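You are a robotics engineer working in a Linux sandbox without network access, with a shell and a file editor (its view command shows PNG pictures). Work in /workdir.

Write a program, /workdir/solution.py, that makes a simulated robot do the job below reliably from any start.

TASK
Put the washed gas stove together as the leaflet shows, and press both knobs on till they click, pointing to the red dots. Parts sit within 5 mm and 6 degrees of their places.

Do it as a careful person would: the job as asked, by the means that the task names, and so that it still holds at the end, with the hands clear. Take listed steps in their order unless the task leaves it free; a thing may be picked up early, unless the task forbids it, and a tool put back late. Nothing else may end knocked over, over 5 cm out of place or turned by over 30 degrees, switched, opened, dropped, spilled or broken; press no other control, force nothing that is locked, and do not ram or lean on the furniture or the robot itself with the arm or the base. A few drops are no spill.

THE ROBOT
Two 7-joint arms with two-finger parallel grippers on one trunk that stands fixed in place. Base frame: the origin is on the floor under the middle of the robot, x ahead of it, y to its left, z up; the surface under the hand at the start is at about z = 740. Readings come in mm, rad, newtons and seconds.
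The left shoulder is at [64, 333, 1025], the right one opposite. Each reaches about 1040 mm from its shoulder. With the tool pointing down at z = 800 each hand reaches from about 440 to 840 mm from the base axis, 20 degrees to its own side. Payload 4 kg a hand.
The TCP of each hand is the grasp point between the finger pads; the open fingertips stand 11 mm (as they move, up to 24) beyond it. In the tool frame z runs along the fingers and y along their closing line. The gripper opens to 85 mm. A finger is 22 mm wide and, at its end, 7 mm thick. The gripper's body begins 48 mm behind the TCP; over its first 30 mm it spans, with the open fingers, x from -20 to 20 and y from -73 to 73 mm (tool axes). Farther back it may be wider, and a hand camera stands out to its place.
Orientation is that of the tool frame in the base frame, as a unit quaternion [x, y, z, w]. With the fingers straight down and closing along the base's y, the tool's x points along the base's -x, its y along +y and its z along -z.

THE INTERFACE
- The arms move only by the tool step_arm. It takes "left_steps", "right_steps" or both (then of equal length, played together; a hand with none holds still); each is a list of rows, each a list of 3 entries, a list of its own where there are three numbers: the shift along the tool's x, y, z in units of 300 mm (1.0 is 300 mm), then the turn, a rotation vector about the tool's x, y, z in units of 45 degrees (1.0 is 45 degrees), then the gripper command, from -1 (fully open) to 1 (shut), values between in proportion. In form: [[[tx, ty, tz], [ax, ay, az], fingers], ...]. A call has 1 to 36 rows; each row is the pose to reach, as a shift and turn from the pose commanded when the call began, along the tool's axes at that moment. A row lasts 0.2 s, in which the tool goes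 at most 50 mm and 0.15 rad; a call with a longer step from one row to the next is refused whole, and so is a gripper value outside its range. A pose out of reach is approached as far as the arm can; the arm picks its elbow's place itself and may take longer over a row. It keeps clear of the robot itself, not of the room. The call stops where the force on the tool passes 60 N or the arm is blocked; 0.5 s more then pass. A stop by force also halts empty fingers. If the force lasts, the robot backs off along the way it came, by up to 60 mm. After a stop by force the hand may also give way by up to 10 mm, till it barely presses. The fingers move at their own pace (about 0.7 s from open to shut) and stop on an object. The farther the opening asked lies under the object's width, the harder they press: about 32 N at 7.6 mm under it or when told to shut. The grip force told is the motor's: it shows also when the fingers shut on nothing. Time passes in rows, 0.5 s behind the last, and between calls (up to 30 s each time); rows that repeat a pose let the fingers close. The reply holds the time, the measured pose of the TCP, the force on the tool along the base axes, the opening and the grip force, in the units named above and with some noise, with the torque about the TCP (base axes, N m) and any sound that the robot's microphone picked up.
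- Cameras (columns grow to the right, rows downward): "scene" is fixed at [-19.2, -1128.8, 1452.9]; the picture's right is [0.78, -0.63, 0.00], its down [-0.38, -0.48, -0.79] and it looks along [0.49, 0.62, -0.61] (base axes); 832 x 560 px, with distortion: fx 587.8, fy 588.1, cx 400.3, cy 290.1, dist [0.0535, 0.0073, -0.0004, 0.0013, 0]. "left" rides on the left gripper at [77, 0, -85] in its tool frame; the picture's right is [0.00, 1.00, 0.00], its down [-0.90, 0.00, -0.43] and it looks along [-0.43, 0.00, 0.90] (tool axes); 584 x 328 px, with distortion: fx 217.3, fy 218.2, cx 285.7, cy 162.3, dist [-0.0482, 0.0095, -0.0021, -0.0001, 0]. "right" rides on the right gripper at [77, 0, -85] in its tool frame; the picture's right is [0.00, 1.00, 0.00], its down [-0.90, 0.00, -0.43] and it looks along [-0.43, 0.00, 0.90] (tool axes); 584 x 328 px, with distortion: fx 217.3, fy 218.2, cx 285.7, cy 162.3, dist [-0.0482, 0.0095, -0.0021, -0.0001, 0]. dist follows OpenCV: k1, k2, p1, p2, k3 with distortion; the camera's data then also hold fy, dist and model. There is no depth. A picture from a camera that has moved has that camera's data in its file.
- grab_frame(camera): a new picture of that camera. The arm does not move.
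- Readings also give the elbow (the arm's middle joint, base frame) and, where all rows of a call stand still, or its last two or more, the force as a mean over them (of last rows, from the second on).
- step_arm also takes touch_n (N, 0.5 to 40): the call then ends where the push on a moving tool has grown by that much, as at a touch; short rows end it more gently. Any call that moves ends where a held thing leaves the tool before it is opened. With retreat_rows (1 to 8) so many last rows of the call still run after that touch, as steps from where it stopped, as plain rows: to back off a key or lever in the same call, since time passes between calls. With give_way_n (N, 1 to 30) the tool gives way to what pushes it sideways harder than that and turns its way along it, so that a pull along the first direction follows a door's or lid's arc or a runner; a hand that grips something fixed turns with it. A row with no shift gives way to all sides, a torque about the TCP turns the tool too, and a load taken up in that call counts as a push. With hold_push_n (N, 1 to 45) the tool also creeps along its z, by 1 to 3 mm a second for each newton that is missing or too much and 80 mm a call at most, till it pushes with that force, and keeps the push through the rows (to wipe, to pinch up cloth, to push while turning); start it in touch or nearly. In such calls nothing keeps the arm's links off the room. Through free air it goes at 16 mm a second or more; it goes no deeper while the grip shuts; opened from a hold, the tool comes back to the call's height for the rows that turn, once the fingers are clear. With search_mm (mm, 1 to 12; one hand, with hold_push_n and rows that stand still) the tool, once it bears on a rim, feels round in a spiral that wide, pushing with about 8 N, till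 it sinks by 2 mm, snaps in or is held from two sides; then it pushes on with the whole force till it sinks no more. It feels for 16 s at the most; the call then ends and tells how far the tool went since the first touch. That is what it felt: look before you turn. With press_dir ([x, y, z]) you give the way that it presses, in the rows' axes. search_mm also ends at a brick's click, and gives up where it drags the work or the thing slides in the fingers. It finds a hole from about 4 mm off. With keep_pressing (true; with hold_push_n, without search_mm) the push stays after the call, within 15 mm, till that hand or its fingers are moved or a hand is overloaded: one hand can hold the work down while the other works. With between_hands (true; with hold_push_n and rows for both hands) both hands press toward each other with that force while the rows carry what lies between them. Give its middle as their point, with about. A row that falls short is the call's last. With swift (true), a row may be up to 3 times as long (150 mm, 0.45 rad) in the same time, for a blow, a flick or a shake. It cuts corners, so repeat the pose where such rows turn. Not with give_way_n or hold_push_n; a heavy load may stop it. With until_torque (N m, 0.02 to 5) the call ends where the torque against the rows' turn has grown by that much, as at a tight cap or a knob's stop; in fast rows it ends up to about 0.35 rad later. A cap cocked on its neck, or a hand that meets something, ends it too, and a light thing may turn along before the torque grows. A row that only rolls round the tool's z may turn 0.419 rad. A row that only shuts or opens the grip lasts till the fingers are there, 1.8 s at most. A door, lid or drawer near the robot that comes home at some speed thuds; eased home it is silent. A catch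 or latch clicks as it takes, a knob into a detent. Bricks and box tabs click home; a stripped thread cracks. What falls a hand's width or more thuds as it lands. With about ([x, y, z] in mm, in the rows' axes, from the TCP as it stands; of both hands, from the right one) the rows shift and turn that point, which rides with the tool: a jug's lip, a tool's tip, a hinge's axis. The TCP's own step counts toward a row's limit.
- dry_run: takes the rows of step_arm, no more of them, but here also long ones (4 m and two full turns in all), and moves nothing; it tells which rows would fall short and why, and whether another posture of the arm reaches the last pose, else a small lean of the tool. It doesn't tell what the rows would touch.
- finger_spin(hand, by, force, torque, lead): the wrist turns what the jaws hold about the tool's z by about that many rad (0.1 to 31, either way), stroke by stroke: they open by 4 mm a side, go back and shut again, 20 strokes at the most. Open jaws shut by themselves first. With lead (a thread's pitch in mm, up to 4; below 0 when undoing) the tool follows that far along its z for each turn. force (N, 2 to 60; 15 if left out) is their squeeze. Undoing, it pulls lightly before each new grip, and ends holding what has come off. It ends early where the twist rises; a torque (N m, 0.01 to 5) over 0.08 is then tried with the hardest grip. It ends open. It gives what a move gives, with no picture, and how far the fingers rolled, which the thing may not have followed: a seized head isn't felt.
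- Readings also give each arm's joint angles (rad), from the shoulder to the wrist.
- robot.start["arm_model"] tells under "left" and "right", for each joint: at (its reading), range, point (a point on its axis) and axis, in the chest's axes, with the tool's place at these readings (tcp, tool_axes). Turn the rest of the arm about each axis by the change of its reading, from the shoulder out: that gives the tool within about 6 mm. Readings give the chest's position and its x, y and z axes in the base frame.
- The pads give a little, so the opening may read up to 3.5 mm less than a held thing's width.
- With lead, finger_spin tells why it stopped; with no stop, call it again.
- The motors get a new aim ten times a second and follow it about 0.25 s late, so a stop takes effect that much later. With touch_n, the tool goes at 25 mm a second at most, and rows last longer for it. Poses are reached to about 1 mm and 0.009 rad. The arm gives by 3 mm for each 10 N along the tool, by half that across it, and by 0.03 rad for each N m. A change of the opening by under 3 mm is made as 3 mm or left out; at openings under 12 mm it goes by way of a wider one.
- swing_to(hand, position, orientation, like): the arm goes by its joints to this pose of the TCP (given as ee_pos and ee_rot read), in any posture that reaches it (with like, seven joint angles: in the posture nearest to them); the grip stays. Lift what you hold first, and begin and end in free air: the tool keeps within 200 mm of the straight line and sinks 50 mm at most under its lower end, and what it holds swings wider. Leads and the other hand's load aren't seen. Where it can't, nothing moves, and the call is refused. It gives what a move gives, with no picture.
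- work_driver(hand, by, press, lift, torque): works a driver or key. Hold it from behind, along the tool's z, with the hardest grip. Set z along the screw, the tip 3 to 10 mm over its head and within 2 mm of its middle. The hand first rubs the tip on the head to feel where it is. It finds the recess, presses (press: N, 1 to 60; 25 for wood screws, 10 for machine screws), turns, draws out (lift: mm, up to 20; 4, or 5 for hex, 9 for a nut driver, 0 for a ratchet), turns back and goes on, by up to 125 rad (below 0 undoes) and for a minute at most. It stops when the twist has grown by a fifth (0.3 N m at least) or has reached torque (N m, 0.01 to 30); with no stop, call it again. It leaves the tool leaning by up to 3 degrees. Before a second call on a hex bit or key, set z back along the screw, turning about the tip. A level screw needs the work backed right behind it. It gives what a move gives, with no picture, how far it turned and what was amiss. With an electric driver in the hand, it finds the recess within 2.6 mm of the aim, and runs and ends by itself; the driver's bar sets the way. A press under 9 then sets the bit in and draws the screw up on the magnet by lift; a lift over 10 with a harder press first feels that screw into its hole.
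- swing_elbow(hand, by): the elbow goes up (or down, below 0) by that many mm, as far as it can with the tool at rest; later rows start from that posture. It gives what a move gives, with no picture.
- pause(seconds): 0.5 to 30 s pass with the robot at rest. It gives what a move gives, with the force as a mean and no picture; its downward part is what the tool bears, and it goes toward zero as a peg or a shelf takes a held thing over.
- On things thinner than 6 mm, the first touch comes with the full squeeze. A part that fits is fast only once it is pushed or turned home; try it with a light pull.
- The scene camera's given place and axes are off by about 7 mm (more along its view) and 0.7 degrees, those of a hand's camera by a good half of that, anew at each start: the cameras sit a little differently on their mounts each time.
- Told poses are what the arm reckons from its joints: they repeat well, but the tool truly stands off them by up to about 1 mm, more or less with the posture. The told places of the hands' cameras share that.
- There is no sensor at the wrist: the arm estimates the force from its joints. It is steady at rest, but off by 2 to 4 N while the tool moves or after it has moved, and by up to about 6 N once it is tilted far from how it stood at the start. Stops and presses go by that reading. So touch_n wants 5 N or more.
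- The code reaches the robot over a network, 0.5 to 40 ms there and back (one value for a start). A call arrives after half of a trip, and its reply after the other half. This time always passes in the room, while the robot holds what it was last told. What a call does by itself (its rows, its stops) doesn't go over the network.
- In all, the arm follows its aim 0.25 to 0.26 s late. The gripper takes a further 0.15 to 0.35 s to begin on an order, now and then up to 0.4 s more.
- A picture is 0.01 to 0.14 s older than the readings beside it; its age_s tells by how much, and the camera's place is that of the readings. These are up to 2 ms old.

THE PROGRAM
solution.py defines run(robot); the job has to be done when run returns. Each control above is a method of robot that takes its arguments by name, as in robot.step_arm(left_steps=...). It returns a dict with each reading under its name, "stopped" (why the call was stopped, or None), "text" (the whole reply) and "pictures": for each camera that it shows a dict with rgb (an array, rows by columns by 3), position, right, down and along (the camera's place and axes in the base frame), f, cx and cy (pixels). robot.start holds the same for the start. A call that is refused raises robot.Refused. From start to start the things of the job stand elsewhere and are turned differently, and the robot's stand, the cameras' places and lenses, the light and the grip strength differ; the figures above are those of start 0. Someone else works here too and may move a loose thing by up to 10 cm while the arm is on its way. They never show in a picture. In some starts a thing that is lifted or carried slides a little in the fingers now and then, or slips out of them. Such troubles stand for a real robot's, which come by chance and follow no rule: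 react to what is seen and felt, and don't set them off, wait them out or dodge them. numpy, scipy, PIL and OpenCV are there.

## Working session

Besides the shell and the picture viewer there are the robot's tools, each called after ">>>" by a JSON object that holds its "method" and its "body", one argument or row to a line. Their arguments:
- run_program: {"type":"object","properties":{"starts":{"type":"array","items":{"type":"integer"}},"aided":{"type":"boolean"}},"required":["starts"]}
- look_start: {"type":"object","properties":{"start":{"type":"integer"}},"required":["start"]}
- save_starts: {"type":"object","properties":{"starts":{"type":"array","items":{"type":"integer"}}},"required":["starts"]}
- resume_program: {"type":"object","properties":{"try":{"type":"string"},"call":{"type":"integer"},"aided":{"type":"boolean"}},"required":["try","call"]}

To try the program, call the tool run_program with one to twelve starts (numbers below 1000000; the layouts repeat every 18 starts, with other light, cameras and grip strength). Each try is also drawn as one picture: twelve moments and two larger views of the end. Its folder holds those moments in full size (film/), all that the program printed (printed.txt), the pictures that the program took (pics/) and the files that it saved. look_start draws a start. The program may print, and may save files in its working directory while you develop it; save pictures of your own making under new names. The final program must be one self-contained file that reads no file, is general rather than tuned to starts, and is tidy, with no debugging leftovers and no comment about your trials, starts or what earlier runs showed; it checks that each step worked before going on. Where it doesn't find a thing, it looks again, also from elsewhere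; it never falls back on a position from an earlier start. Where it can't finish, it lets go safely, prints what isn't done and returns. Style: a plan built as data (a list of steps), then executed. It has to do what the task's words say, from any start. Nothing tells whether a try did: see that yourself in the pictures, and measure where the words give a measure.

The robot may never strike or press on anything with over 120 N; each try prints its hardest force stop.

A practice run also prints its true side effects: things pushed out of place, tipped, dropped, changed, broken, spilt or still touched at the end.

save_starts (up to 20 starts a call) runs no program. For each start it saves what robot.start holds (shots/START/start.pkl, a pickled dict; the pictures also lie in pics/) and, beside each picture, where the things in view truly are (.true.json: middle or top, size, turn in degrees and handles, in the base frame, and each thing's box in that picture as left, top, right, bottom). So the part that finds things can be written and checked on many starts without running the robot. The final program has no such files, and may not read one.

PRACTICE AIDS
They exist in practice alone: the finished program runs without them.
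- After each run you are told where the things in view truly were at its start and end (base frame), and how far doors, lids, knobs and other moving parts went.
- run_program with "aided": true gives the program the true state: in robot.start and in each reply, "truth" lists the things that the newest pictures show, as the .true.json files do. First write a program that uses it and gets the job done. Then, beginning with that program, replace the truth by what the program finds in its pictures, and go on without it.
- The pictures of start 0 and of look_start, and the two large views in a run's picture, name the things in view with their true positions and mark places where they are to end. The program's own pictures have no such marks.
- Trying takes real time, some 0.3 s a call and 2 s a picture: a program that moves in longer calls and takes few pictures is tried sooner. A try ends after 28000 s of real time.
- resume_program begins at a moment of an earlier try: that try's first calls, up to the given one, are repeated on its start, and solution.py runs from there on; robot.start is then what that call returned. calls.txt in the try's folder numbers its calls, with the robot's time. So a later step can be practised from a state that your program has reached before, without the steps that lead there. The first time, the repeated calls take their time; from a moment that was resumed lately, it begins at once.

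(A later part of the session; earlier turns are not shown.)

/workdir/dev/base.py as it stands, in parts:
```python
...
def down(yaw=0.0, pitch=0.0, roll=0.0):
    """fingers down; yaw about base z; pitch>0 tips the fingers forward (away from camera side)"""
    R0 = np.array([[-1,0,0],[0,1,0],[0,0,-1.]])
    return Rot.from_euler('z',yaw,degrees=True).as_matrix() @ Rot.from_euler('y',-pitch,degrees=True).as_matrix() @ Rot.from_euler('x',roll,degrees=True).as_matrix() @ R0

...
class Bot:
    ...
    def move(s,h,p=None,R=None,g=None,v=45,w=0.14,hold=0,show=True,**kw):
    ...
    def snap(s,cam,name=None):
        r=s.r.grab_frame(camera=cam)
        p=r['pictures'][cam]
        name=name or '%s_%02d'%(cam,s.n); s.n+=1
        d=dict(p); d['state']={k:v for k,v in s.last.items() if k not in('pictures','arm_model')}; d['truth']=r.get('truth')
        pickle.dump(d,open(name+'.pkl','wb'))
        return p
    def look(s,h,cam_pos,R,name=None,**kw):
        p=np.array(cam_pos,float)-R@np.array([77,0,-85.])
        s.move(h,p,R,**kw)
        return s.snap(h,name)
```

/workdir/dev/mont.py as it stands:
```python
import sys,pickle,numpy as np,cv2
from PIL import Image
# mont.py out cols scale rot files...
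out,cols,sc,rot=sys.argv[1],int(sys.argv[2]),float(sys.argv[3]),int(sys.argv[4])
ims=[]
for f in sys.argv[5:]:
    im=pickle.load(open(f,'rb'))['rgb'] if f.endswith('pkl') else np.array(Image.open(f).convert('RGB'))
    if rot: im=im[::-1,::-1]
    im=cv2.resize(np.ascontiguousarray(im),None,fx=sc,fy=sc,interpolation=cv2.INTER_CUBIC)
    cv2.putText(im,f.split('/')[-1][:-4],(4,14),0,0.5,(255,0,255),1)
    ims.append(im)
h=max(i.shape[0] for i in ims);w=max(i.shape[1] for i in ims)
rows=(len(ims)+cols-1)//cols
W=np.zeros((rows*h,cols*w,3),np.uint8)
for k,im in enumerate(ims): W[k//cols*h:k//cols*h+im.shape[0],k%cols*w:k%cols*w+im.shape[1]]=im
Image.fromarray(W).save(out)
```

View /workdir/pics/a.png

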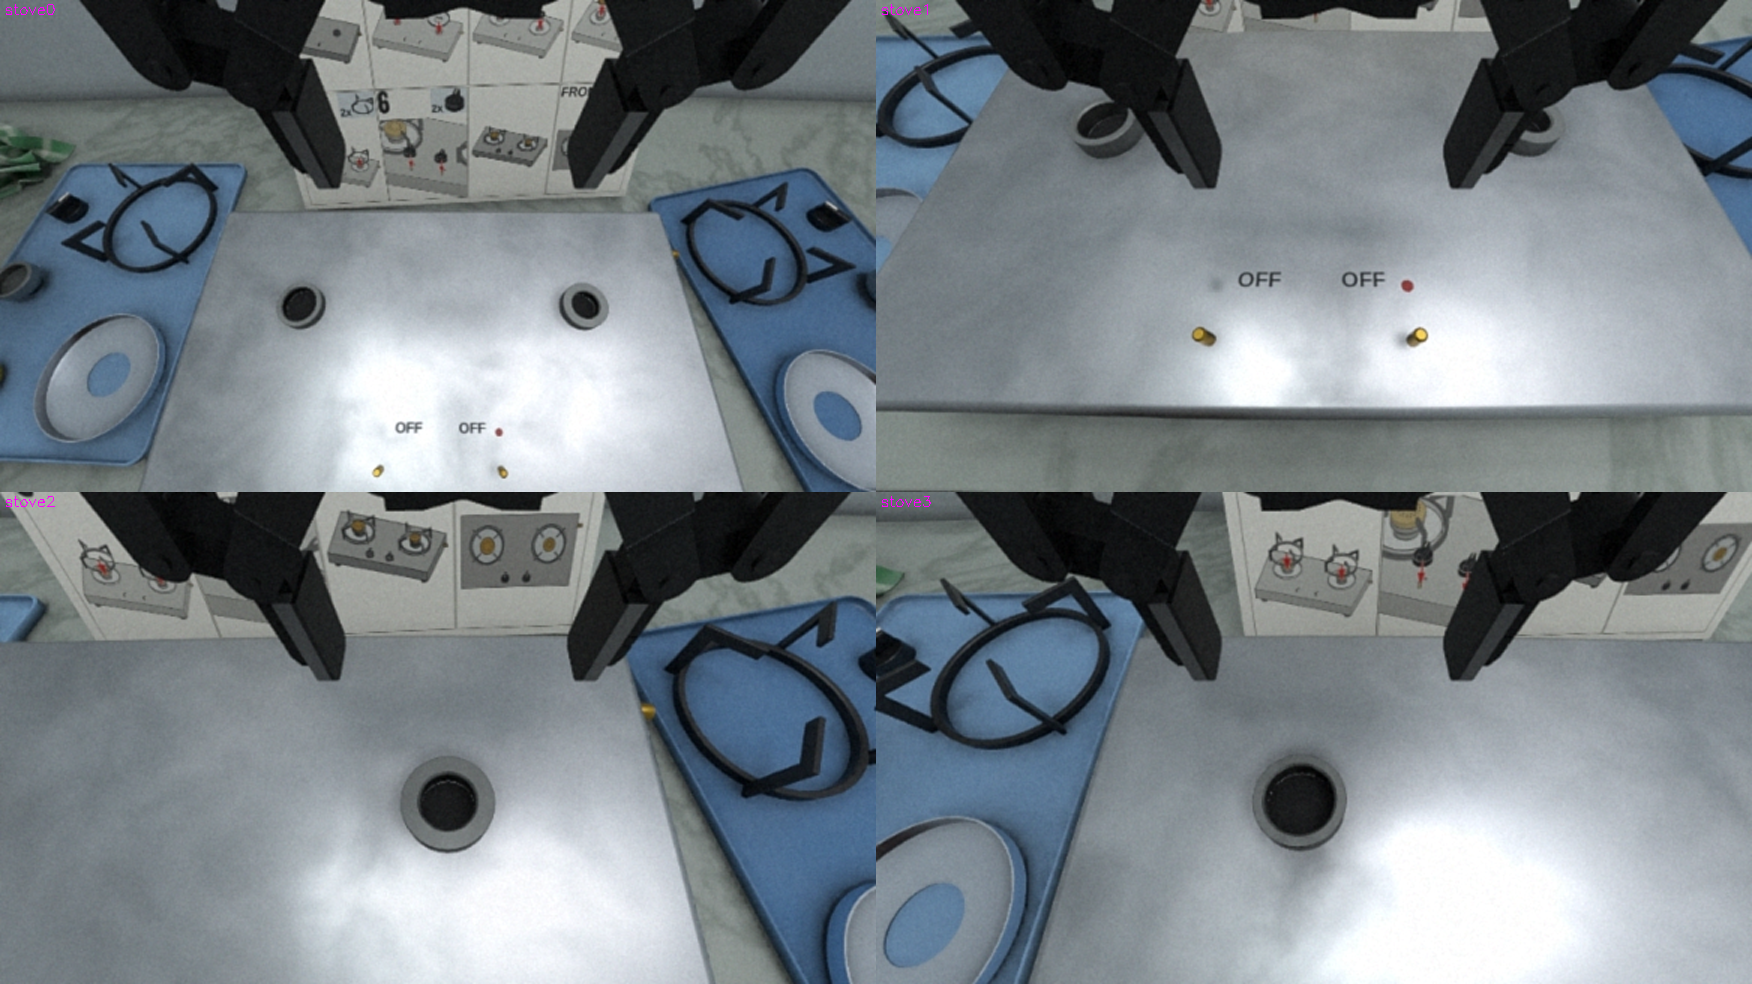

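View /workdir/pics/b.png

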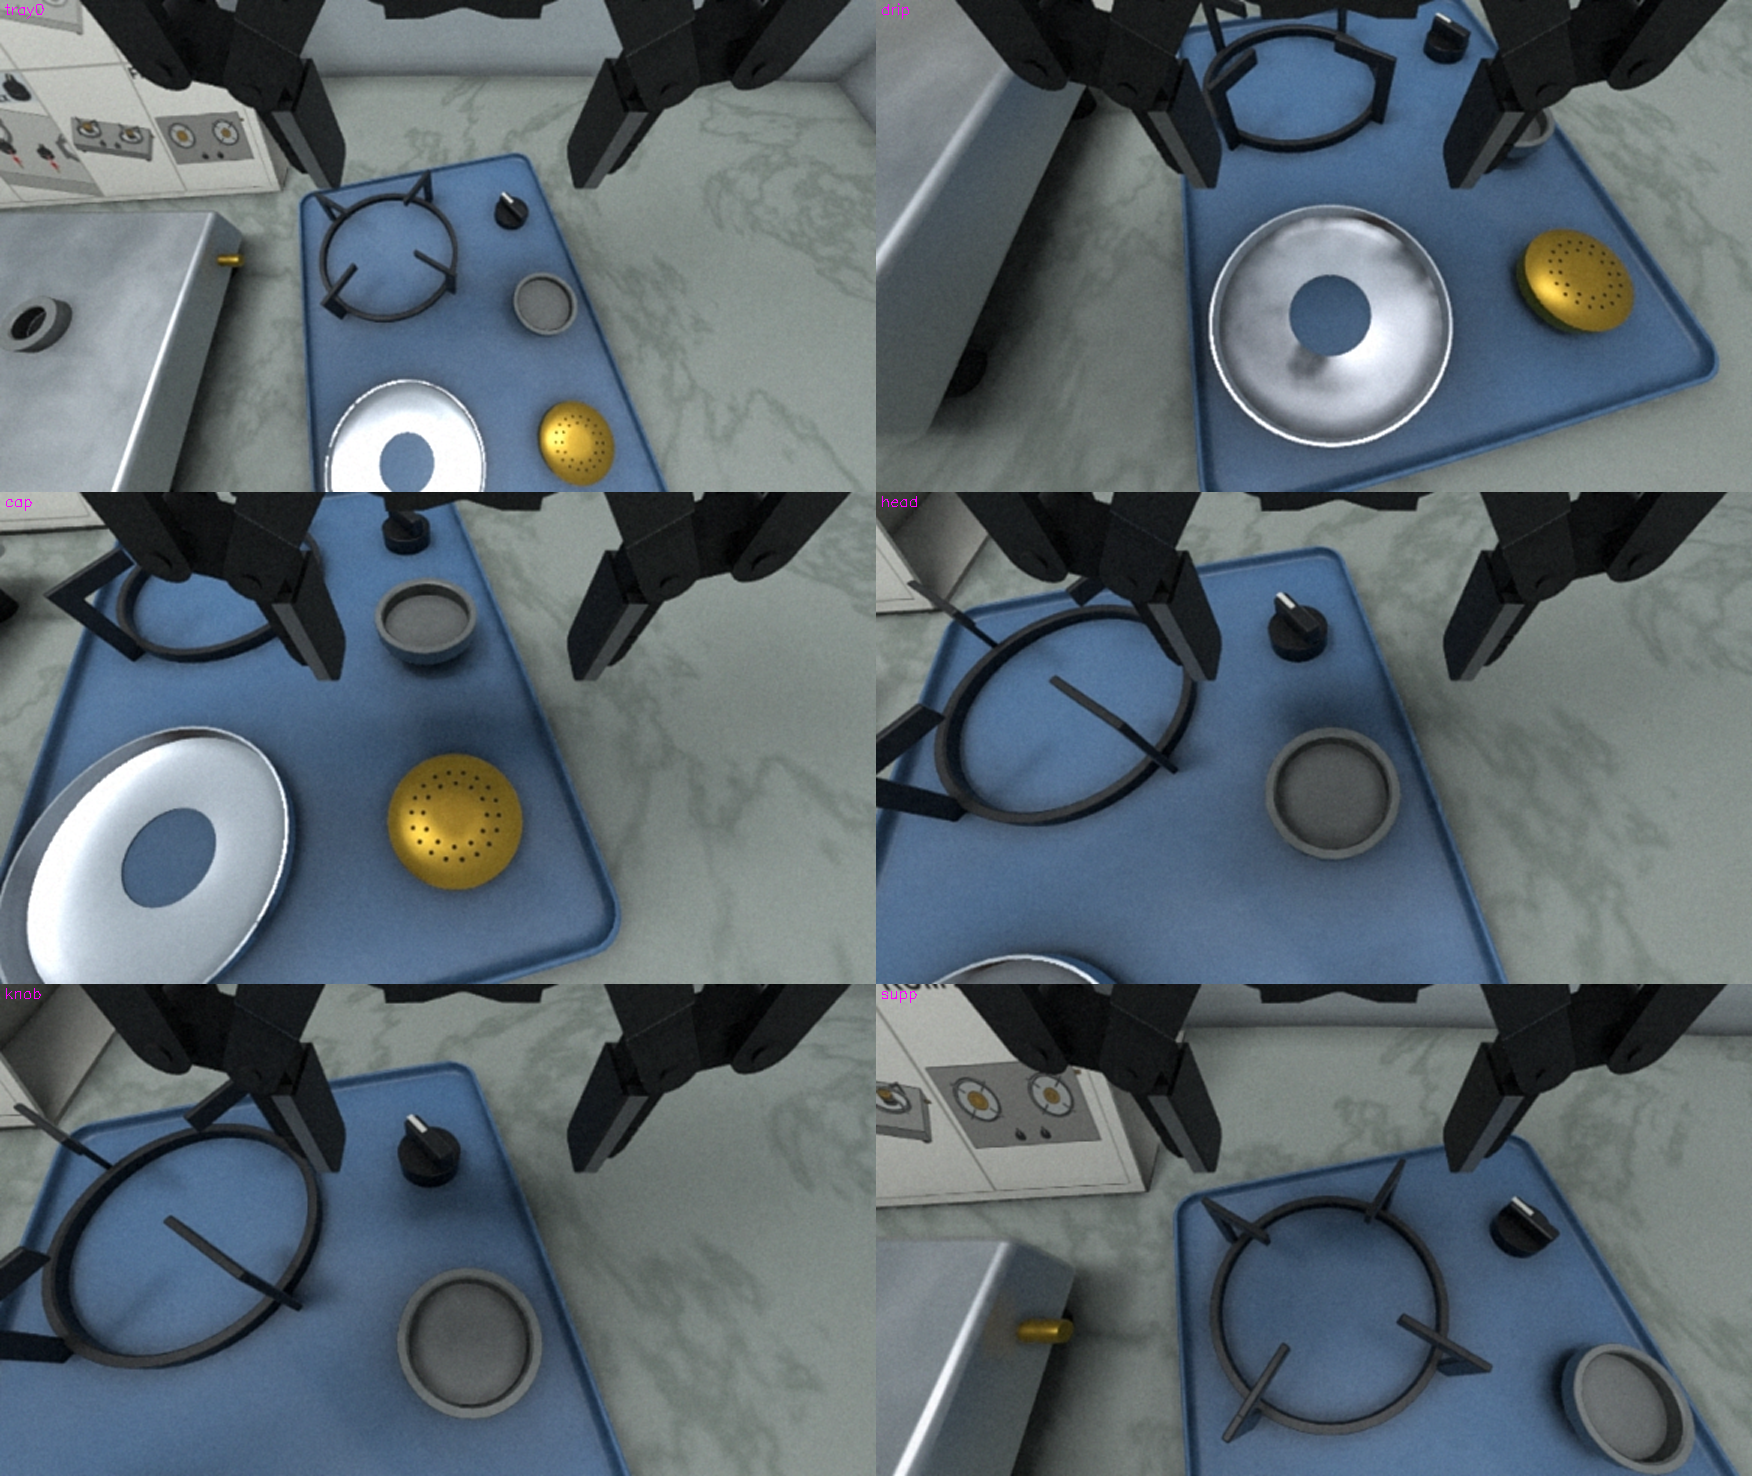

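View /workdir/runs/003_start0/film.png

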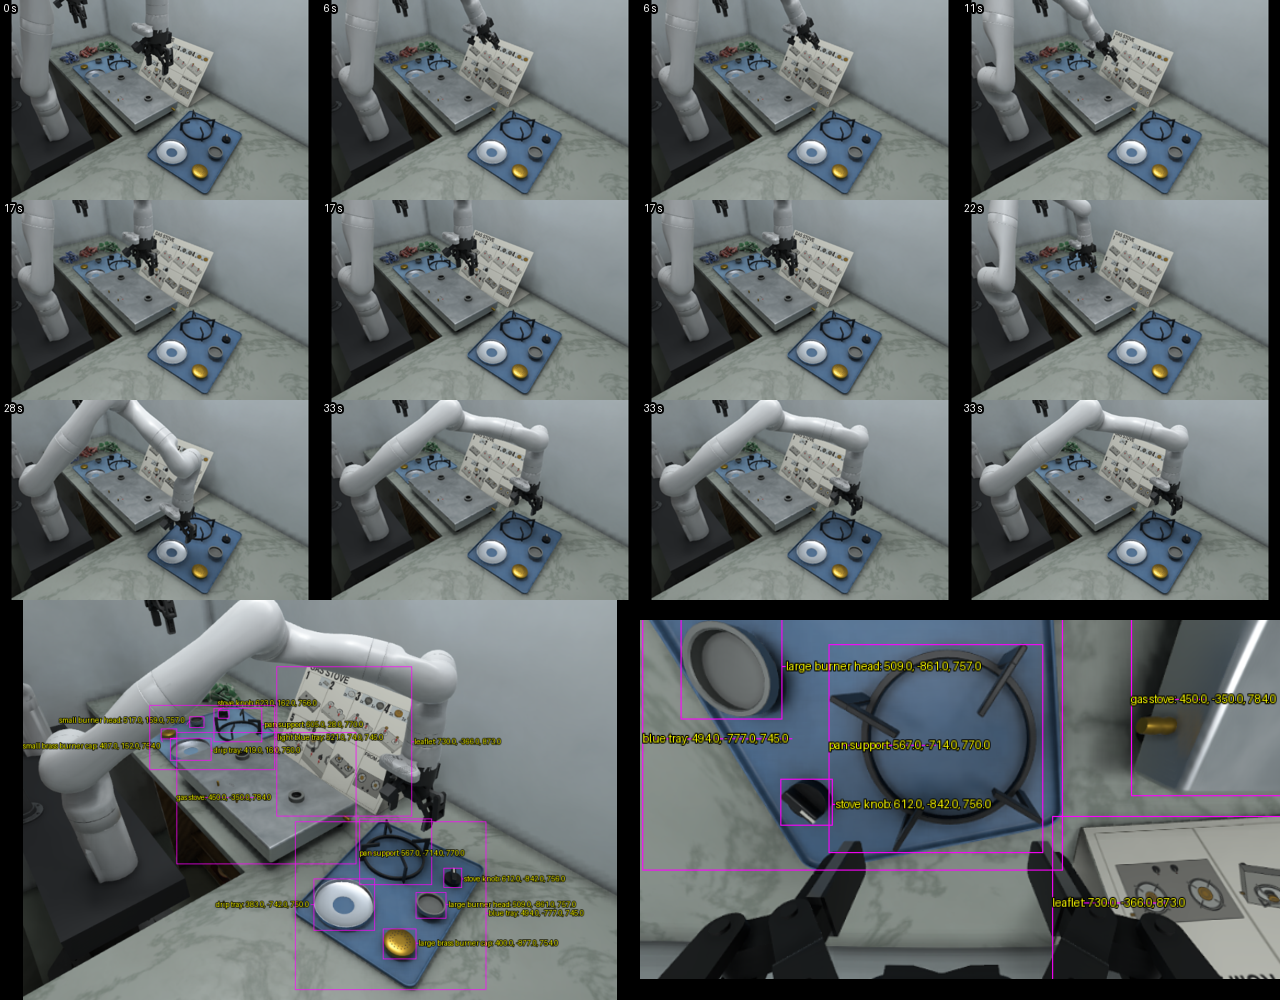

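```bash
cd /workdir/dev && cat > e2.py <<'EOF'
def aim(b,h,target,dist,yaw,pitch,name,off=12):
    # put target on the ray 'off' degrees above the optical axis (towards the clear half of the picture)
    R=down(yaw,pitch)
    a=np.radians(25.5-off)
    ray=R@np.array([-np.sin(a),0,np.cos(a)])
    cam=np.array(target,float)-dist*ray
    return b.look(h,cam,R,name)
def run(robot):
    b=Bot(robot)
    b.move('left',[400,350,1100],down())
    h='right'
    b.move(h,[450,-450,1050],down())
    for i,y in enumerate([-520,-420,-320,-220]):
        b.look(h,[580,y,900],down(0,35),'leafA%d'%i)
    for i,y in enumerate([-220,-320,-420,-520]):
        b.look(h,[645,y,1015],down(0,35),'leafB%d'%i)
    b.move(h,[500,-450,1050],down())
    k=0
    for yaw in (-90,-45,0,45,90):
        aim(b,h,[450,-350,815],300,yaw,0,'cal%d'%k); k+=1
    for yaw,pitch in ((60,25),(0,25),(-60,25),(0,-15)):
        aim(b,h,[450,-350,815],300,yaw,pitch,'cal%d'%k); k+=1
    aim(b,h,[365,-305,825],135,0,0,'stemL')
    aim(b,h,[365,-385,825],135,0,0,'stemR')
    aim(b,h,[365,-385,825],135,-70,0,'stemR2')
    b.move(h,[450,-400,950],down(-70,30))
    aim(b,h,[365,-305,825],150,70,0,'stemL2') if 0 else None
    b.move(h,[450,-400,950],down(0,0))
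    b.move(h,[450,-400,950],down(80,30))
    aim(b,h,[365,-305,825],160,80,40,'stemL3',off=0)
    aim(b,h,[480,-210,825],170,60,40,'sockL',off=0)
    b.move(h,[450,-400,950],down(0,0))
    for g in (85,70,55,40,25,10,0):
        b.move(h,[400,-350,900],down(0,0),g=g,hold=5); b.snap(h,'fing%d'%g)
    b.move(h,[400,-350,950],down(0,0),g=85,hold=3)
    b.move(h,[400,-700,950],down(-60,0))
    k=0
    for tgt,nm in (([383,-742,750],'drip'),([400,-877,754],'cap'),([509,-861,757],'head'),([612,-842,756],'knob'),([567,-714,770],'supp')):
        aim(b,h,tgt,210 if nm in('supp','drip') else 170,-40,15,nm+'A')
    b.move(h,[500,-800,950],down(-40,40))
    aim(b,h,[400,-877,754],200,-70,45,'capS',off=0)
    aim(b,h,[509,-861,757],200,-70,45,'headS',off=0)
    b.move(h,[500,-800,950],down(-40,40))
    aim(b,h,[612,-842,757],280,-45,45,'knobS',off=0)
    b.move(h,[500,-800,950],down(-40,40))
    aim(b,h,[567,-714,770],240,-10,42,'suppS',off=0)
    b.move(h,[450,-750,950],down(-40,0))
EOF
cat base.py e2.py > ../solution.py
```

```text
(no output)
```

>>> {"method": "run_program", "body": {
  "starts": [0],
  "aided": true
}}

```text
start 0: the program ran to its end; ended at 93 s after 89 calls; force stops 0; side effects: none; picture: runs/004_start0/film.png
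truly, at the start (base frame, mm): gas stove middle [450.0, -350.0, 784.0], turned -90.0 degrees; drip tray middle [383.0, -742.0, 750.0], turned -32.0 degrees; large burner head middle [509.0, -861.0, 757.0], turned -32.0 degrees; large brass burner cap middle [400.0, -877.0, 754.0], turned -32.0 degrees; pan support middle [567.0, -714.0, 770.0], turned -32.0 degrees; drip tray middle [419.0, 16.0, 750.0], turned -46.0 degrees; small burner head middle [517.0, 159.0, 757.0], turned -46.0 degrees; small brass burner cap middle [407.0, 152.0, 754.0], turned -46.0 degrees; pan support middle [605.0, 28.0, 770.0], turned -46.0 degrees; stove knob middle [612.0, -842.0, 756.0], turned -52.0 degrees; stove knob middle [623.0, 162.0, 756.0], turned -116.0 degrees; blue tray middle [494.0, -777.0, 745.0], turned -77.0 degrees; light blue tray middle [521.0, 74.0, 745.0], turned -91.0 degrees
truly, at the end (base frame, mm): gas stove middle [450.0, -350.0, 784.0], turned -90.0 degrees; drip tray middle [383.0, -742.0, 750.0], turned -32.0 degrees; large burner head middle [509.0, -861.0, 757.0], turned -32.0 degrees; large brass burner cap middle [400.0, -877.0, 754.0], turned -32.0 degrees; pan support middle [567.0, -714.0, 770.0], turned -32.0 degrees; drip tray middle [419.0, 16.0, 750.0], turned -46.0 degrees; small burner head middle [517.0, 159.0, 757.0], turned -46.0 degrees; small brass burner cap middle [407.0, 152.0, 754.0], turned -46.0 degrees; pan support middle [605.0, 28.0, 770.0], turned -46.0 degrees; stove knob middle [612.0, -842.0, 756.0], turned -52.0 degrees; stove knob middle [623.0, 162.0, 756.0], turned -116.0 degrees; blue tray middle [494.0, -777.0, 745.0], turned -77.0 degrees; blue glass cloth middle [381.0, 327.0, 760.0], its own corners [[422.0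, 266.0, 753.0], [350.0, 303.0, 741.0], [343.0, 368.0, 741.0], [437.0, 340.0, 757.0]], 21% lying open; red dishcloth middle [529.0, 338.0, 757.0], its own corners [[539.0, 346.0, 741.0], [503.0, 308.0, 741.0], [513.0, 406.0, 755.0], [588.0, 378.0, 741.0]], 21% lying open; green tea towel middle [690.0, 319.0, 760.0], its own corners [[761.0, 329.0, 741.0], [648.0, 342.0, 741.0], [670.0, 244.0, 755.0], [745.0, 229.0, 743.0]], 17% lying open
55.2 0.1 stop None []
right t 60.6 aim [ 400 -350  900] at [400.1, -350.0, 900.3] F [0.8, -0.4, -0.3] T [0.04, 0.25, 0.06] gap 40.5 0.1 stop None []
right t 62.3 aim [ 400 -350  900] at [400.4, -349.9, 899.5] F [-0.4, 0.8, -0.7] T [-0.09, 0.04, 0.02] gap 25.2 0.0 stop None []
right t 64.1 aim [ 400 -350  900] at [399.5, -350.0, 900.2] F [0.8, 0.7, -2.3] T [-0.1, 0.25, 0.0] gap 10.4 0.0 stop None []
right t 65.8 aim [ 400 -350  900] at [399.5, -349.9, 900.2] F [-0.9, 0.7, -1.3] T [-0.1, -0.03, 0.03] gap 0.0 23.9 stop None []
right t 67.3 aim [ 400 -350  950] at [400.4, -350.8, 950.0] F [1.0, 0.3, -1.0] T [-0.02, 0.06, 0.11] gap 85.3 0.2 stop None []
right t 70.2 aim [ 400 -700  950] at [399.5, -698.8, 951.2] F [0.5, 1.5, -0.3] T [-0.17, 0.13, 0.04] gap 85.3 0.0 stop None []
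right t 72.2 aim [ 380.1 -739.5  872.4] at [379.6, -740.1, 872.0] F [0.8, 0.5, 0.9] T [-0.01, 0.35, -0.02] gap 85.3 0.1 stop None []
right t 73.7 aim [ 411.7 -886.8  841.2] at [411.0, -887.2, 840.7] F [0.0, 2.5, -0.3] T [-0.21, 0.02, -0.09] gap 85.3 0.0 stop None []
right t 75.6 aim [ 520.7 -870.8  844.2] at [520.5, -871.7, 845.8] F [-0.5, 3.5, -0.9] T [-0.73, -0.05, 0.01] gap 85.3 0.1 stop None []
right t 77.5 aim [ 623.7 -851.8  843.2] at [624.3, -852.1, 843.2] F [2.3, 1.4, -2.0] T [-0.18, 0.32, -0.04] gap 85.3 0.1 stop None []
right t 79.0 aim [ 564.1 -711.5  892.4] at [564.7, -710.9, 892.6] F [2.1, 1.7, -0.6] T [-0.48, 0.22, 0.09] gap 85.3 0.0 stop None []
right t 81.3 aim [ 500 -800  950] at [500.7, -799.3, 949.1] F [0.3, 1.1, -0.6] T [-0.11, -0.08, -0.18] gap 85.3 0.1 stop None []
right t 82.8 aim [ 374.7 -807.5  815.1] at [374.4, -808.1, 814.9] F [2.5, 1.7, -0.8] T [-0.12, 0.21, -0.4] gap 85.3 0.1 stop None []
right t 84.7 aim [ 483.7 -791.5  818.1] at [483.5, -793.0, 818.7] F [2.0, 1.7, -3.3] T [-0.47, 0.01, -0.3] gap 85.3 0.0 stop None []
right t 86.8 aim [ 500 -800  950] at [501.5, -799.2, 949.8] F [1.9, 1.6, -2.5] T [-0.35, -0.07, -0.32] gap 85.3 0.1 stop None []
right t 87.9 aim [ 506.4 -736.4  844.8] at [505.2, -736.7, 843.6] F [4.2, 1.8, 0.0] T [-0.08, 0.5, -0.52] gap 85.3 0.0 stop None []
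right t 89.0 aim [ 500 -800  950] at [500.2, -800.3, 950.9] F [2.4, 1.2, -1.4] T [-0.24, 0.04, -0.24] gap 85.3 0.0 stop None []
right t 90.6 aim [ 461.  -695.3  850.2] at [461.1, -694.6, 849.5] F [2.5, 0.7, -1.3] T [-0.05, 0.33, -0.06] gap 85.3 0.0 stop None []
right t 92.7 aim [ 450 -750  950] at [450.1, -751.2, 950.0] F [-0.5, 1.9, -2.0] T [-0.21, -0.07, 0.02] gap 85.3 0.0 stop None []
```

```bash
cd /workdir/runs/004_start0; M="python3 /workdir/dev/mont.py"; $M /workdir/pics/a.png 2 1.5 1 leafA0.pkl leafA2.pkl leafB0.pkl leafB2.pkl;  $M /workdir/pics/b.png 2 1.5 1 stemL.pkl stemR.pkl stemL3.pkl sockL.pkl; $M /workdir/pics/c.png 2 1.5 1 capS.pkl headS.pkl knobS.pkl suppS.pkl
```

```text
(no output)
```

View /workdir/pics/a.png

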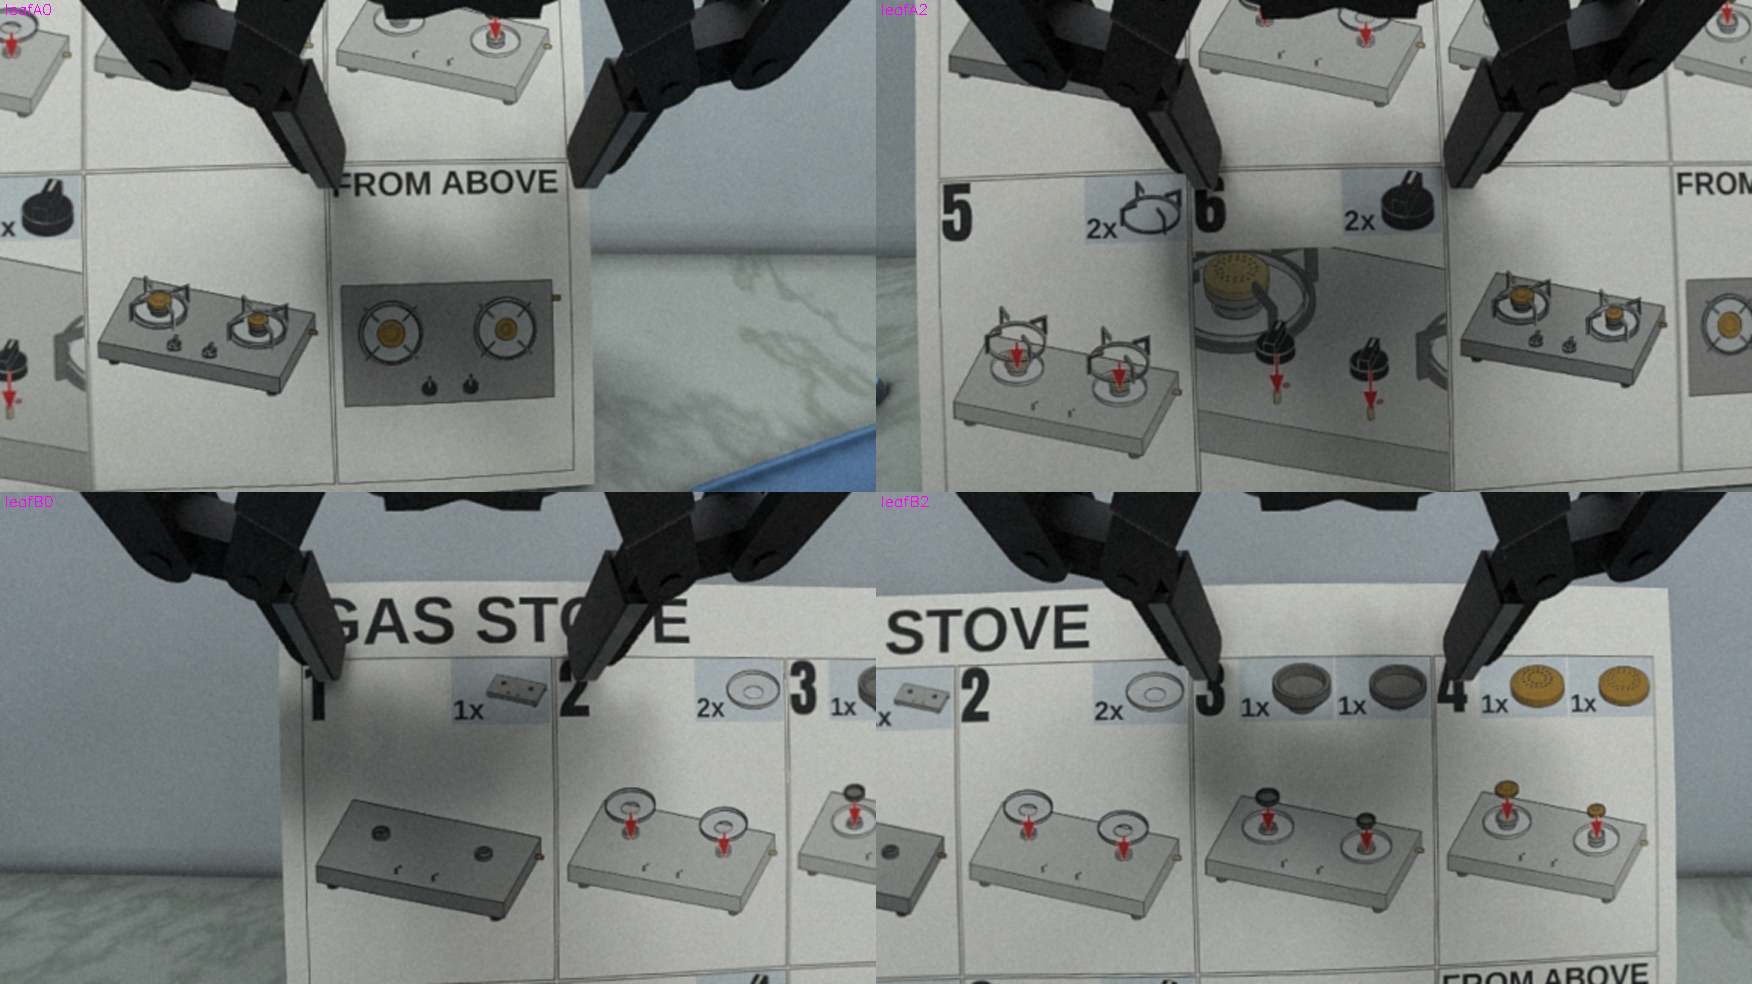

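View /workdir/pics/b.png

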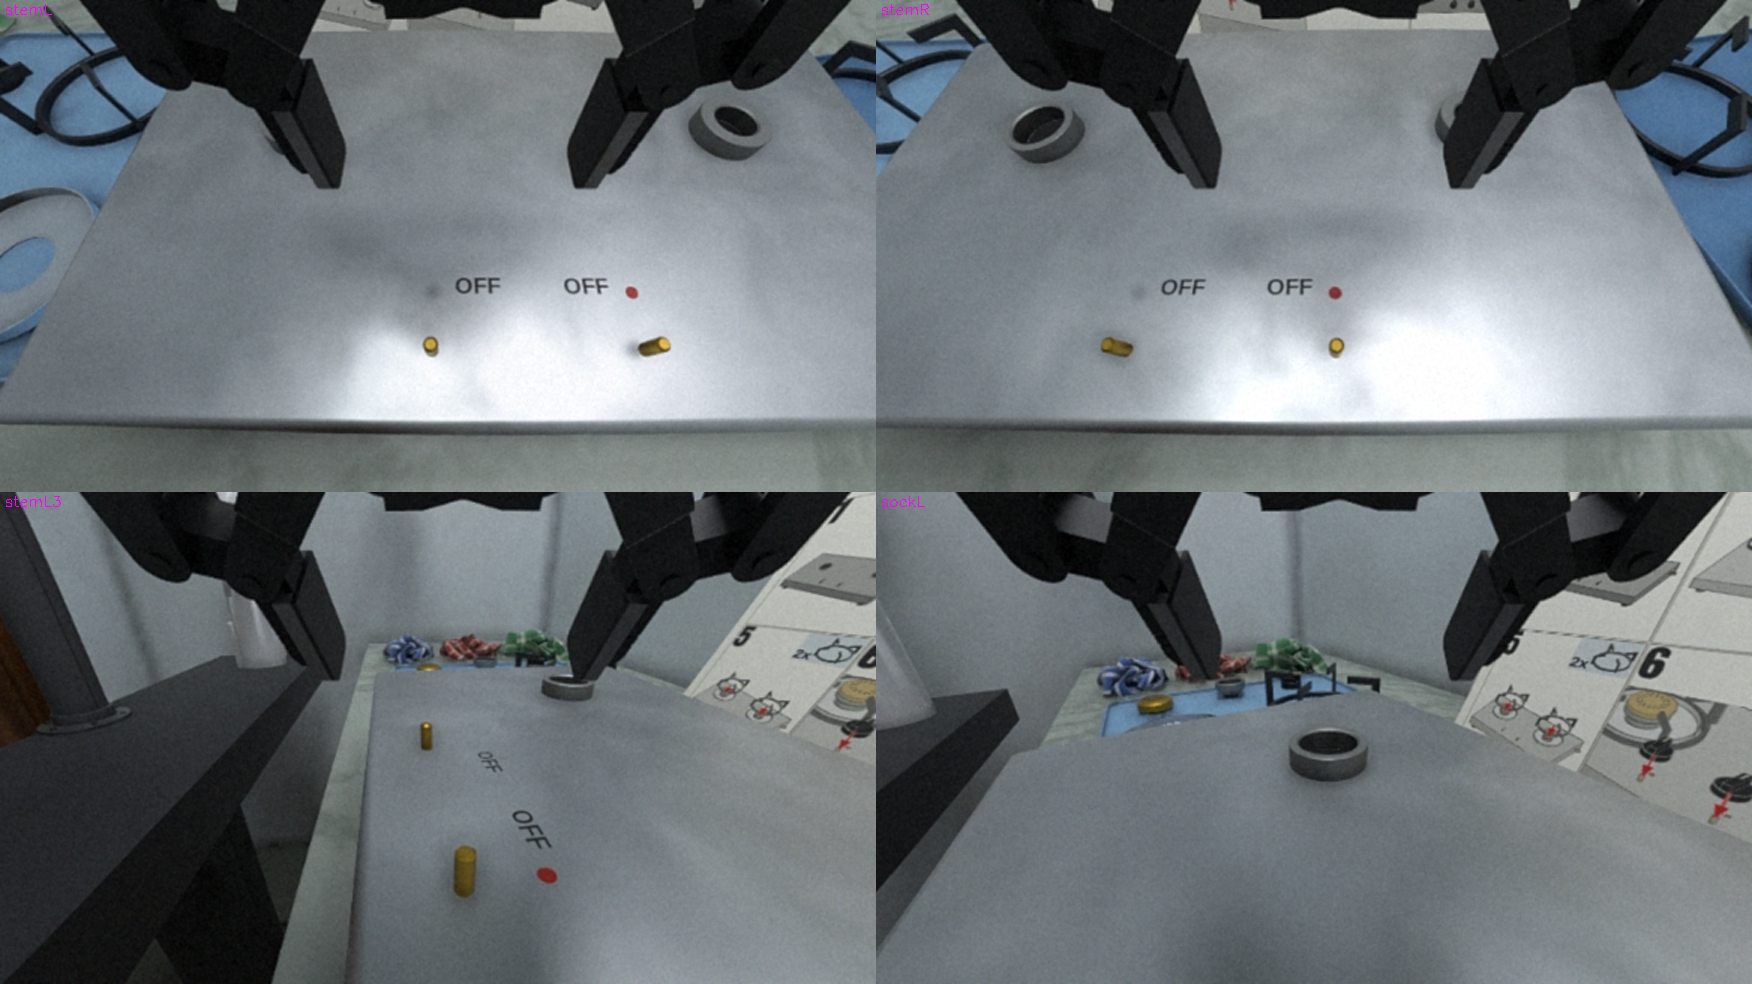

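View /workdir/pics/c.png

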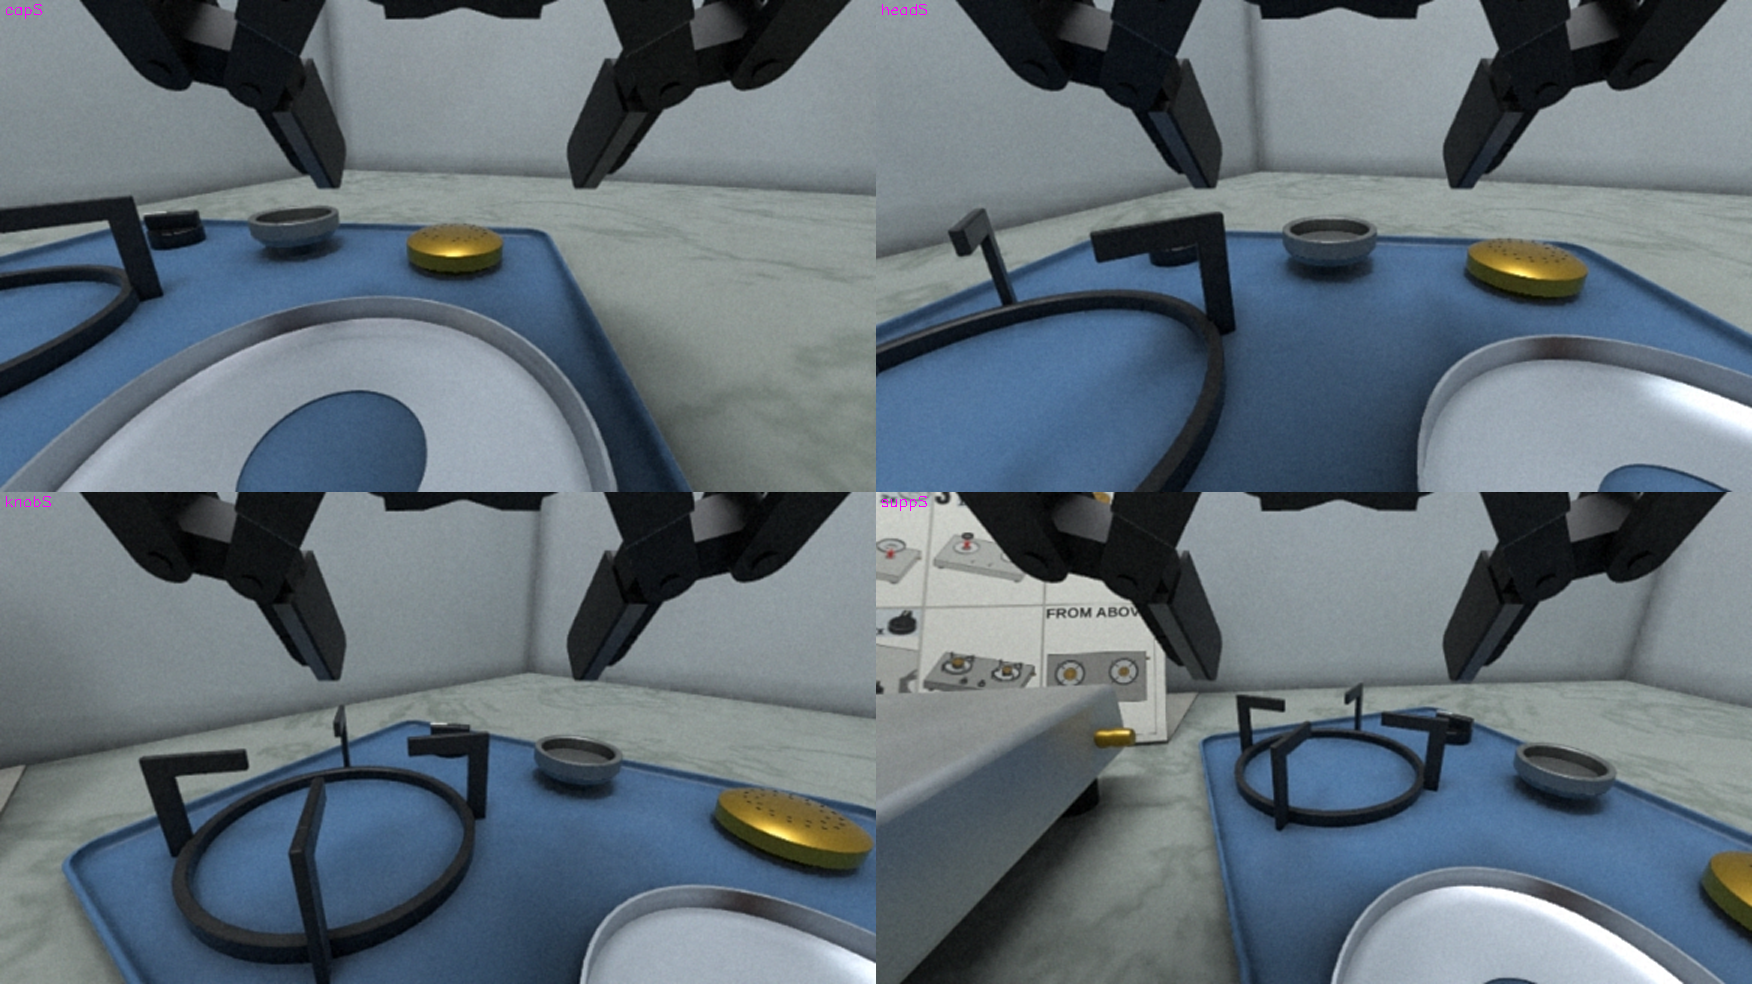

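```bash
cd /workdir/dev && cat > geo.py <<'EOF'
import numpy as np, cv2, pickle, glob
from scipy.spatial.transform import Rotation as Rot
from scipy.optimize import least_squares
from PIL import Image
def load(f): return pickle.load(open(f,'rb'))
class Cam:
    def __init__(s,p,cal=None):
        s.p=p; s.rgb=p['rgb']
        R=np.array([p['right'],p['down'],p['along']],float).T
        u,_,vt=np.linalg.svd(R); s.R0=u@vt; s.c0=np.array(p['position'],float)
        s.set(cal)
        s.K=np.array([[p['f'],0,p['cx']],[0,p['fy'],p['cy']],[0,0,1]]); s.d=np.array(p['dist'],float)
    def set(s,cal):
        if cal is None: cal=np.zeros(6)
        s.c=s.c0+s.R0@cal[:3]; s.R=s.R0@Rot.from_rotvec(cal[3:6]).as_matrix()
    def proj(s,X):
        Y=(np.asarray(X,float)-s.c)@s.R
        x=Y[...,0]/Y[...,2]; y=Y[...,1]/Y[...,2]; r2=x*x+y*y
        k1,k2,p1,p2,k3=s.d; f=1+r2*(k1+r2*(k2+r2*k3))
        xd=x*f+2*p1*x*y+p2*(r2+2*x*x); yd=y*f+p1*(r2+2*y*y)+2*p2*x*y
        return np.stack([xd*s.K[0,0]+s.K[0,2],yd*s.K[1,1]+s.K[1,2]],-1)
    def ray(s,uv):
        uv=np.asarray(uv,float)
        n=cv2.undistortPointsIter(uv.reshape(-1,1,2),s.K,s.d,None,None,(3,30,1e-9)).reshape(uv.shape)
        return np.concatenate([n,np.ones(n.shape[:-1]+(1,))],-1)@s.R.T
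    def onz(s,uv,z):
        r=s.ray(uv); return s.c+r*((z-s.c[2])/r[...,2:3])
    def ortho(s,x,y,z,half,res=0.25):
        g=np.arange(-half,half,res)
        X=np.stack(np.broadcast_arrays(x-g[:,None],y-g[None,:],z),-1)
        uv=s.proj(X).astype(np.float32)
        return cv2.remap(s.rgb,uv[...,0],uv[...,1],cv2.INTER_CUBIC)
def tri(cams,uvs):
    A=np.zeros((3,3));b=np.zeros(3)
    for c,uv in zip(cams,uvs):
        r=c.ray(np.array(uv,float)); r/=np.linalg.norm(r); M=np.eye(3)-np.outer(r,r); A+=M; b+=M@c.c
    return np.linalg.solve(A,b)
def circle(c,r,n=90):
    a=np.linspace(0,2*np.pi,n); return np.array(c,float)+np.stack([r*np.cos(a),r*np.sin(a),0*a],-1)
def crop(cam,centre,half,sc,curves=(),gain=1.0,gamma=1.0,flip=True):
    u,v=cam.proj(np.array(centre,float)); u0=int(u-half);v0=int(v-half)
    M=np.array([[sc,0,-(u0)*sc],[0,sc,-v0*sc]],float)
    im=cv2.warpAffine(cam.rgb,M,(2*half*sc,2*half*sc),flags=cv2.INTER_CUBIC)
    im=np.clip(255*(im/255.*gain)**gamma,0,255).astype(np.uint8)
    cols=[(255,0,0),(0,255,0),(255,0,255),(0,255,255),(255,255,0)]
    for k,C in enumerate(curves):
        q=(cam.proj(C)-[u0,v0])*sc
        for p in q: cv2.circle(im,(int(round(p[0])),int(round(p[1]))),1,cols[k%5],-1)
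    return np.ascontiguousarray(im[::-1,::-1]) if flip else im
def sheet(ims,cols,out='/workdir/pics/a.png'):
    h=max(i.shape[0] for i in ims);w=max(i.shape[1] for i in ims)
    W=np.zeros(((len(ims)+cols-1)//cols*h,cols*w,3),np.uint8)
    for k,im in enumerate(ims): W[k//cols*h:k//cols*h+im.shape[0],k%cols*w:k%cols*w+im.shape[1]]=im
    Image.fromarray(W).save(out)
EOF
cat > ba.py <<'EOF'
from geo import *
import sys
fs=sorted(glob.glob('/workdir/runs/004_start0/*.pkl'))+sorted(glob.glob('/workdir/runs/003_start0/*.pkl'))
fs=[f for f in fs if 'scene' not in f and 'fing' not in f]
cams=[Cam(load(f)) for f in fs]
med=np.median([cv2.cvtColor(c.rgb,cv2.COLOR_RGB2GRAY) for c in cams],0)
mask=(cv2.dilate((med<60).astype(np.uint8),np.ones((13,13)))==0).astype(np.uint8)
sift=cv2.SIFT_create(contrastThreshold=0.02,enable_precise_upscale=True)
F=[sift.detectAndCompute(cv2.cvtColor(c.rgb,cv2.COLOR_RGB2GRAY),mask) for c in cams]
bf=cv2.BFMatcher()
P=[]
for i in range(len(cams)):
  for j in range(i):
    if np.linalg.norm(cams[i].c-cams[j].c)<30: continue
    m=[a for a,b in bf.knnMatch(F[i][1],F[j][1],k=2) if a.distance<0.7*b.distance]
    if len(m)<5: continue
    a=np.array([F[i][0][x.queryIdx].pt for x in m]); b=np.array([F[j][0][x.trainIdx].pt for x in m])
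    ra=cams[i].ray(a)@cams[i].R; rb=cams[j].ray(b)@cams[j].R
    P.append((i,j,ra/np.linalg.norm(ra,axis=1)[:,None],rb/np.linalg.norm(rb,axis=1)[:,None]))
def res(cal,keep=None):
    for c in cams: c.set(cal)
    out=[]
    for i,j,ra,rb in P:
        A=ra@cams[i].R.T;B=rb@cams[j].R.T; t=cams[j].c-cams[i].c; t/=np.linalg.norm(t)
        na=np.cross(t,A); nb=np.cross(t,B)
        out.append(217*np.sum(na*B,1)/np.sqrt(np.sum(na*na,1)+np.sum(nb*nb,1)))
    r=np.concatenate(out)
    return r if keep is None else r[keep]
r=res(np.zeros(6)); keep=np.abs(r)<6; print(len(r),keep.sum(),np.median(np.abs(r[keep])))
s=least_squares(res,np.zeros(6),args=(keep,),loss='cauchy',f_scale=0.3,x_scale=[1,1,1,.005,.005,.005])
print(s.x[:3],np.degrees(s.x[3:]),np.median(np.abs(res(s.x,keep))))
np.save('cal0.npy',s.x)
J=s.jac; print(np.sqrt(np.diag(np.linalg.inv(J.T@J)))*0.3)
for f in fs[:3]+fs[20:23]:
    p=load(f); st=p['state']; R=Rot.from_quat(st['right_ee_rot']).as_matrix(); c=Cam(p)
    print(R.T@(c.c-st['right_ee_pos']), (R.T@c.R).round(4).tolist())
EOF
time python3 ba.py
```

```text
45563 28649 0.8822014370931381
[ 3.45927544 -0.6260282  -1.05521951] [0.09896685 0.31009378 0.07093619] 0.5902473759521202
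[6.12111510e-02 8.32333136e-02 6.23399583e-02 1.23834366e-04
 1.18267318e-04 4.62664496e-05]
[ 76.32097713   0.41483146 -83.82569036] [[0.0001, -0.9029, -0.4299], [1.0, -0.0005, 0.0012], [-0.0013, -0.4299, 0.9029]]
[ 7.61474917e+01  7.83201979e-02 -8.32857333e+01] [[-0.0013, -0.9022, -0.4314], [1.0, -0.0014, -0.0], [-0.0006, -0.4314, 0.9022]]
[ 76.23486959  -0.62002968 -83.79481023] [[0.0012, -0.9024, -0.4309], [1.0, 0.0009, 0.001], [-0.0005, -0.4309, 0.9024]]
[ 77.35717842  -0.3        -83.37809633] [[0.0002, -0.9018, -0.4322], [1.0, 0.0001, 0.0003], [-0.0002, -0.4322, 0.9018]]
[ 76.89055488  -0.48126006 -83.4390254 ] [[0.0006, -0.9025, -0.4307], [1.0, 0.0001, 0.0011], [-0.0009, -0.4307, 0.9025]]
[ 76.89280394  -0.39674298 -83.42289432] [[0.0, -0.9025, -0.4307], [1.0, -0.0005, 0.0011], [-0.0012, -0.4307, 0.9025]]
real	0m33.214s
user	0m48.703s
sys	0m1.966s
```

```bash
cd /workdir/dev && cat > e3.py <<'EOF'
def run(robot):
    b=Bot(robot)
    h='right'
    b.move('left',[400,350,1100],down())
    b.move(h,[450,-450,1000],down(30))
    def st(r,tag):
        p=r['pictures'].get(h) if r.get('pictures') else None
        print(tag,r.get('t'),r.get('right_ee_pos'),r.get('right_ee_rot'),r.get('right_force'),None if p is None else (p['position'],p['age_s'],p['along']))
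    r=robot.grab_frame(camera=h); print(r.keys()); print(r['text']); st(r,'grab')
    r=robot.grab_frame(camera=h); st(r,'grab')
    for k in range(4):
        r=robot.pause(seconds=0.5); st(r,'pause')
        r=robot.grab_frame(camera=h); st(r,'grab')
    for k in range(4):
        r=robot.step_arm(right_steps=[[[0,0,0],[0,0,0],-1]]); st(r,'zero')
    for k in range(6):
        s=1 if k%2==0 else -1
        r=robot.step_arm(right_steps=[[[s*i*40/300,0,s*i*10/300],[0,0,0],-1] for i in (1,2,3)]); st(r,'fb')
        r=robot.pause(seconds=0.5); st(r,'  pause')
    for k in range(6):
        s=1 if k%2==0 else -1
        r=robot.step_arm(right_steps=[[[s*i*40/300,0,s*i*10/300],[0,0,0],-1] for i in (1,2,3,3,3)]); st(r,'fbh')
        r=robot.pause(seconds=0.5); st(r,'  pause')
    for k in range(6):
        r=robot.step_arm(right_steps=[[[0.3/300,0,0],[0,0,0],-1]]); st(r,'small')
    r=robot.dry_run(right_steps=[[[-1,-1,0.5],[0,0,0],-1],[[-2,-1,0.5],[0,0,0],-1]]); print(r)
    r=robot.dry_run(right_steps=[[[-0.1,0,0],[0,0,0],-1]]); print(r)
EOF
cat base.py e3.py > ../solution.py
```

```text
(no output)
```

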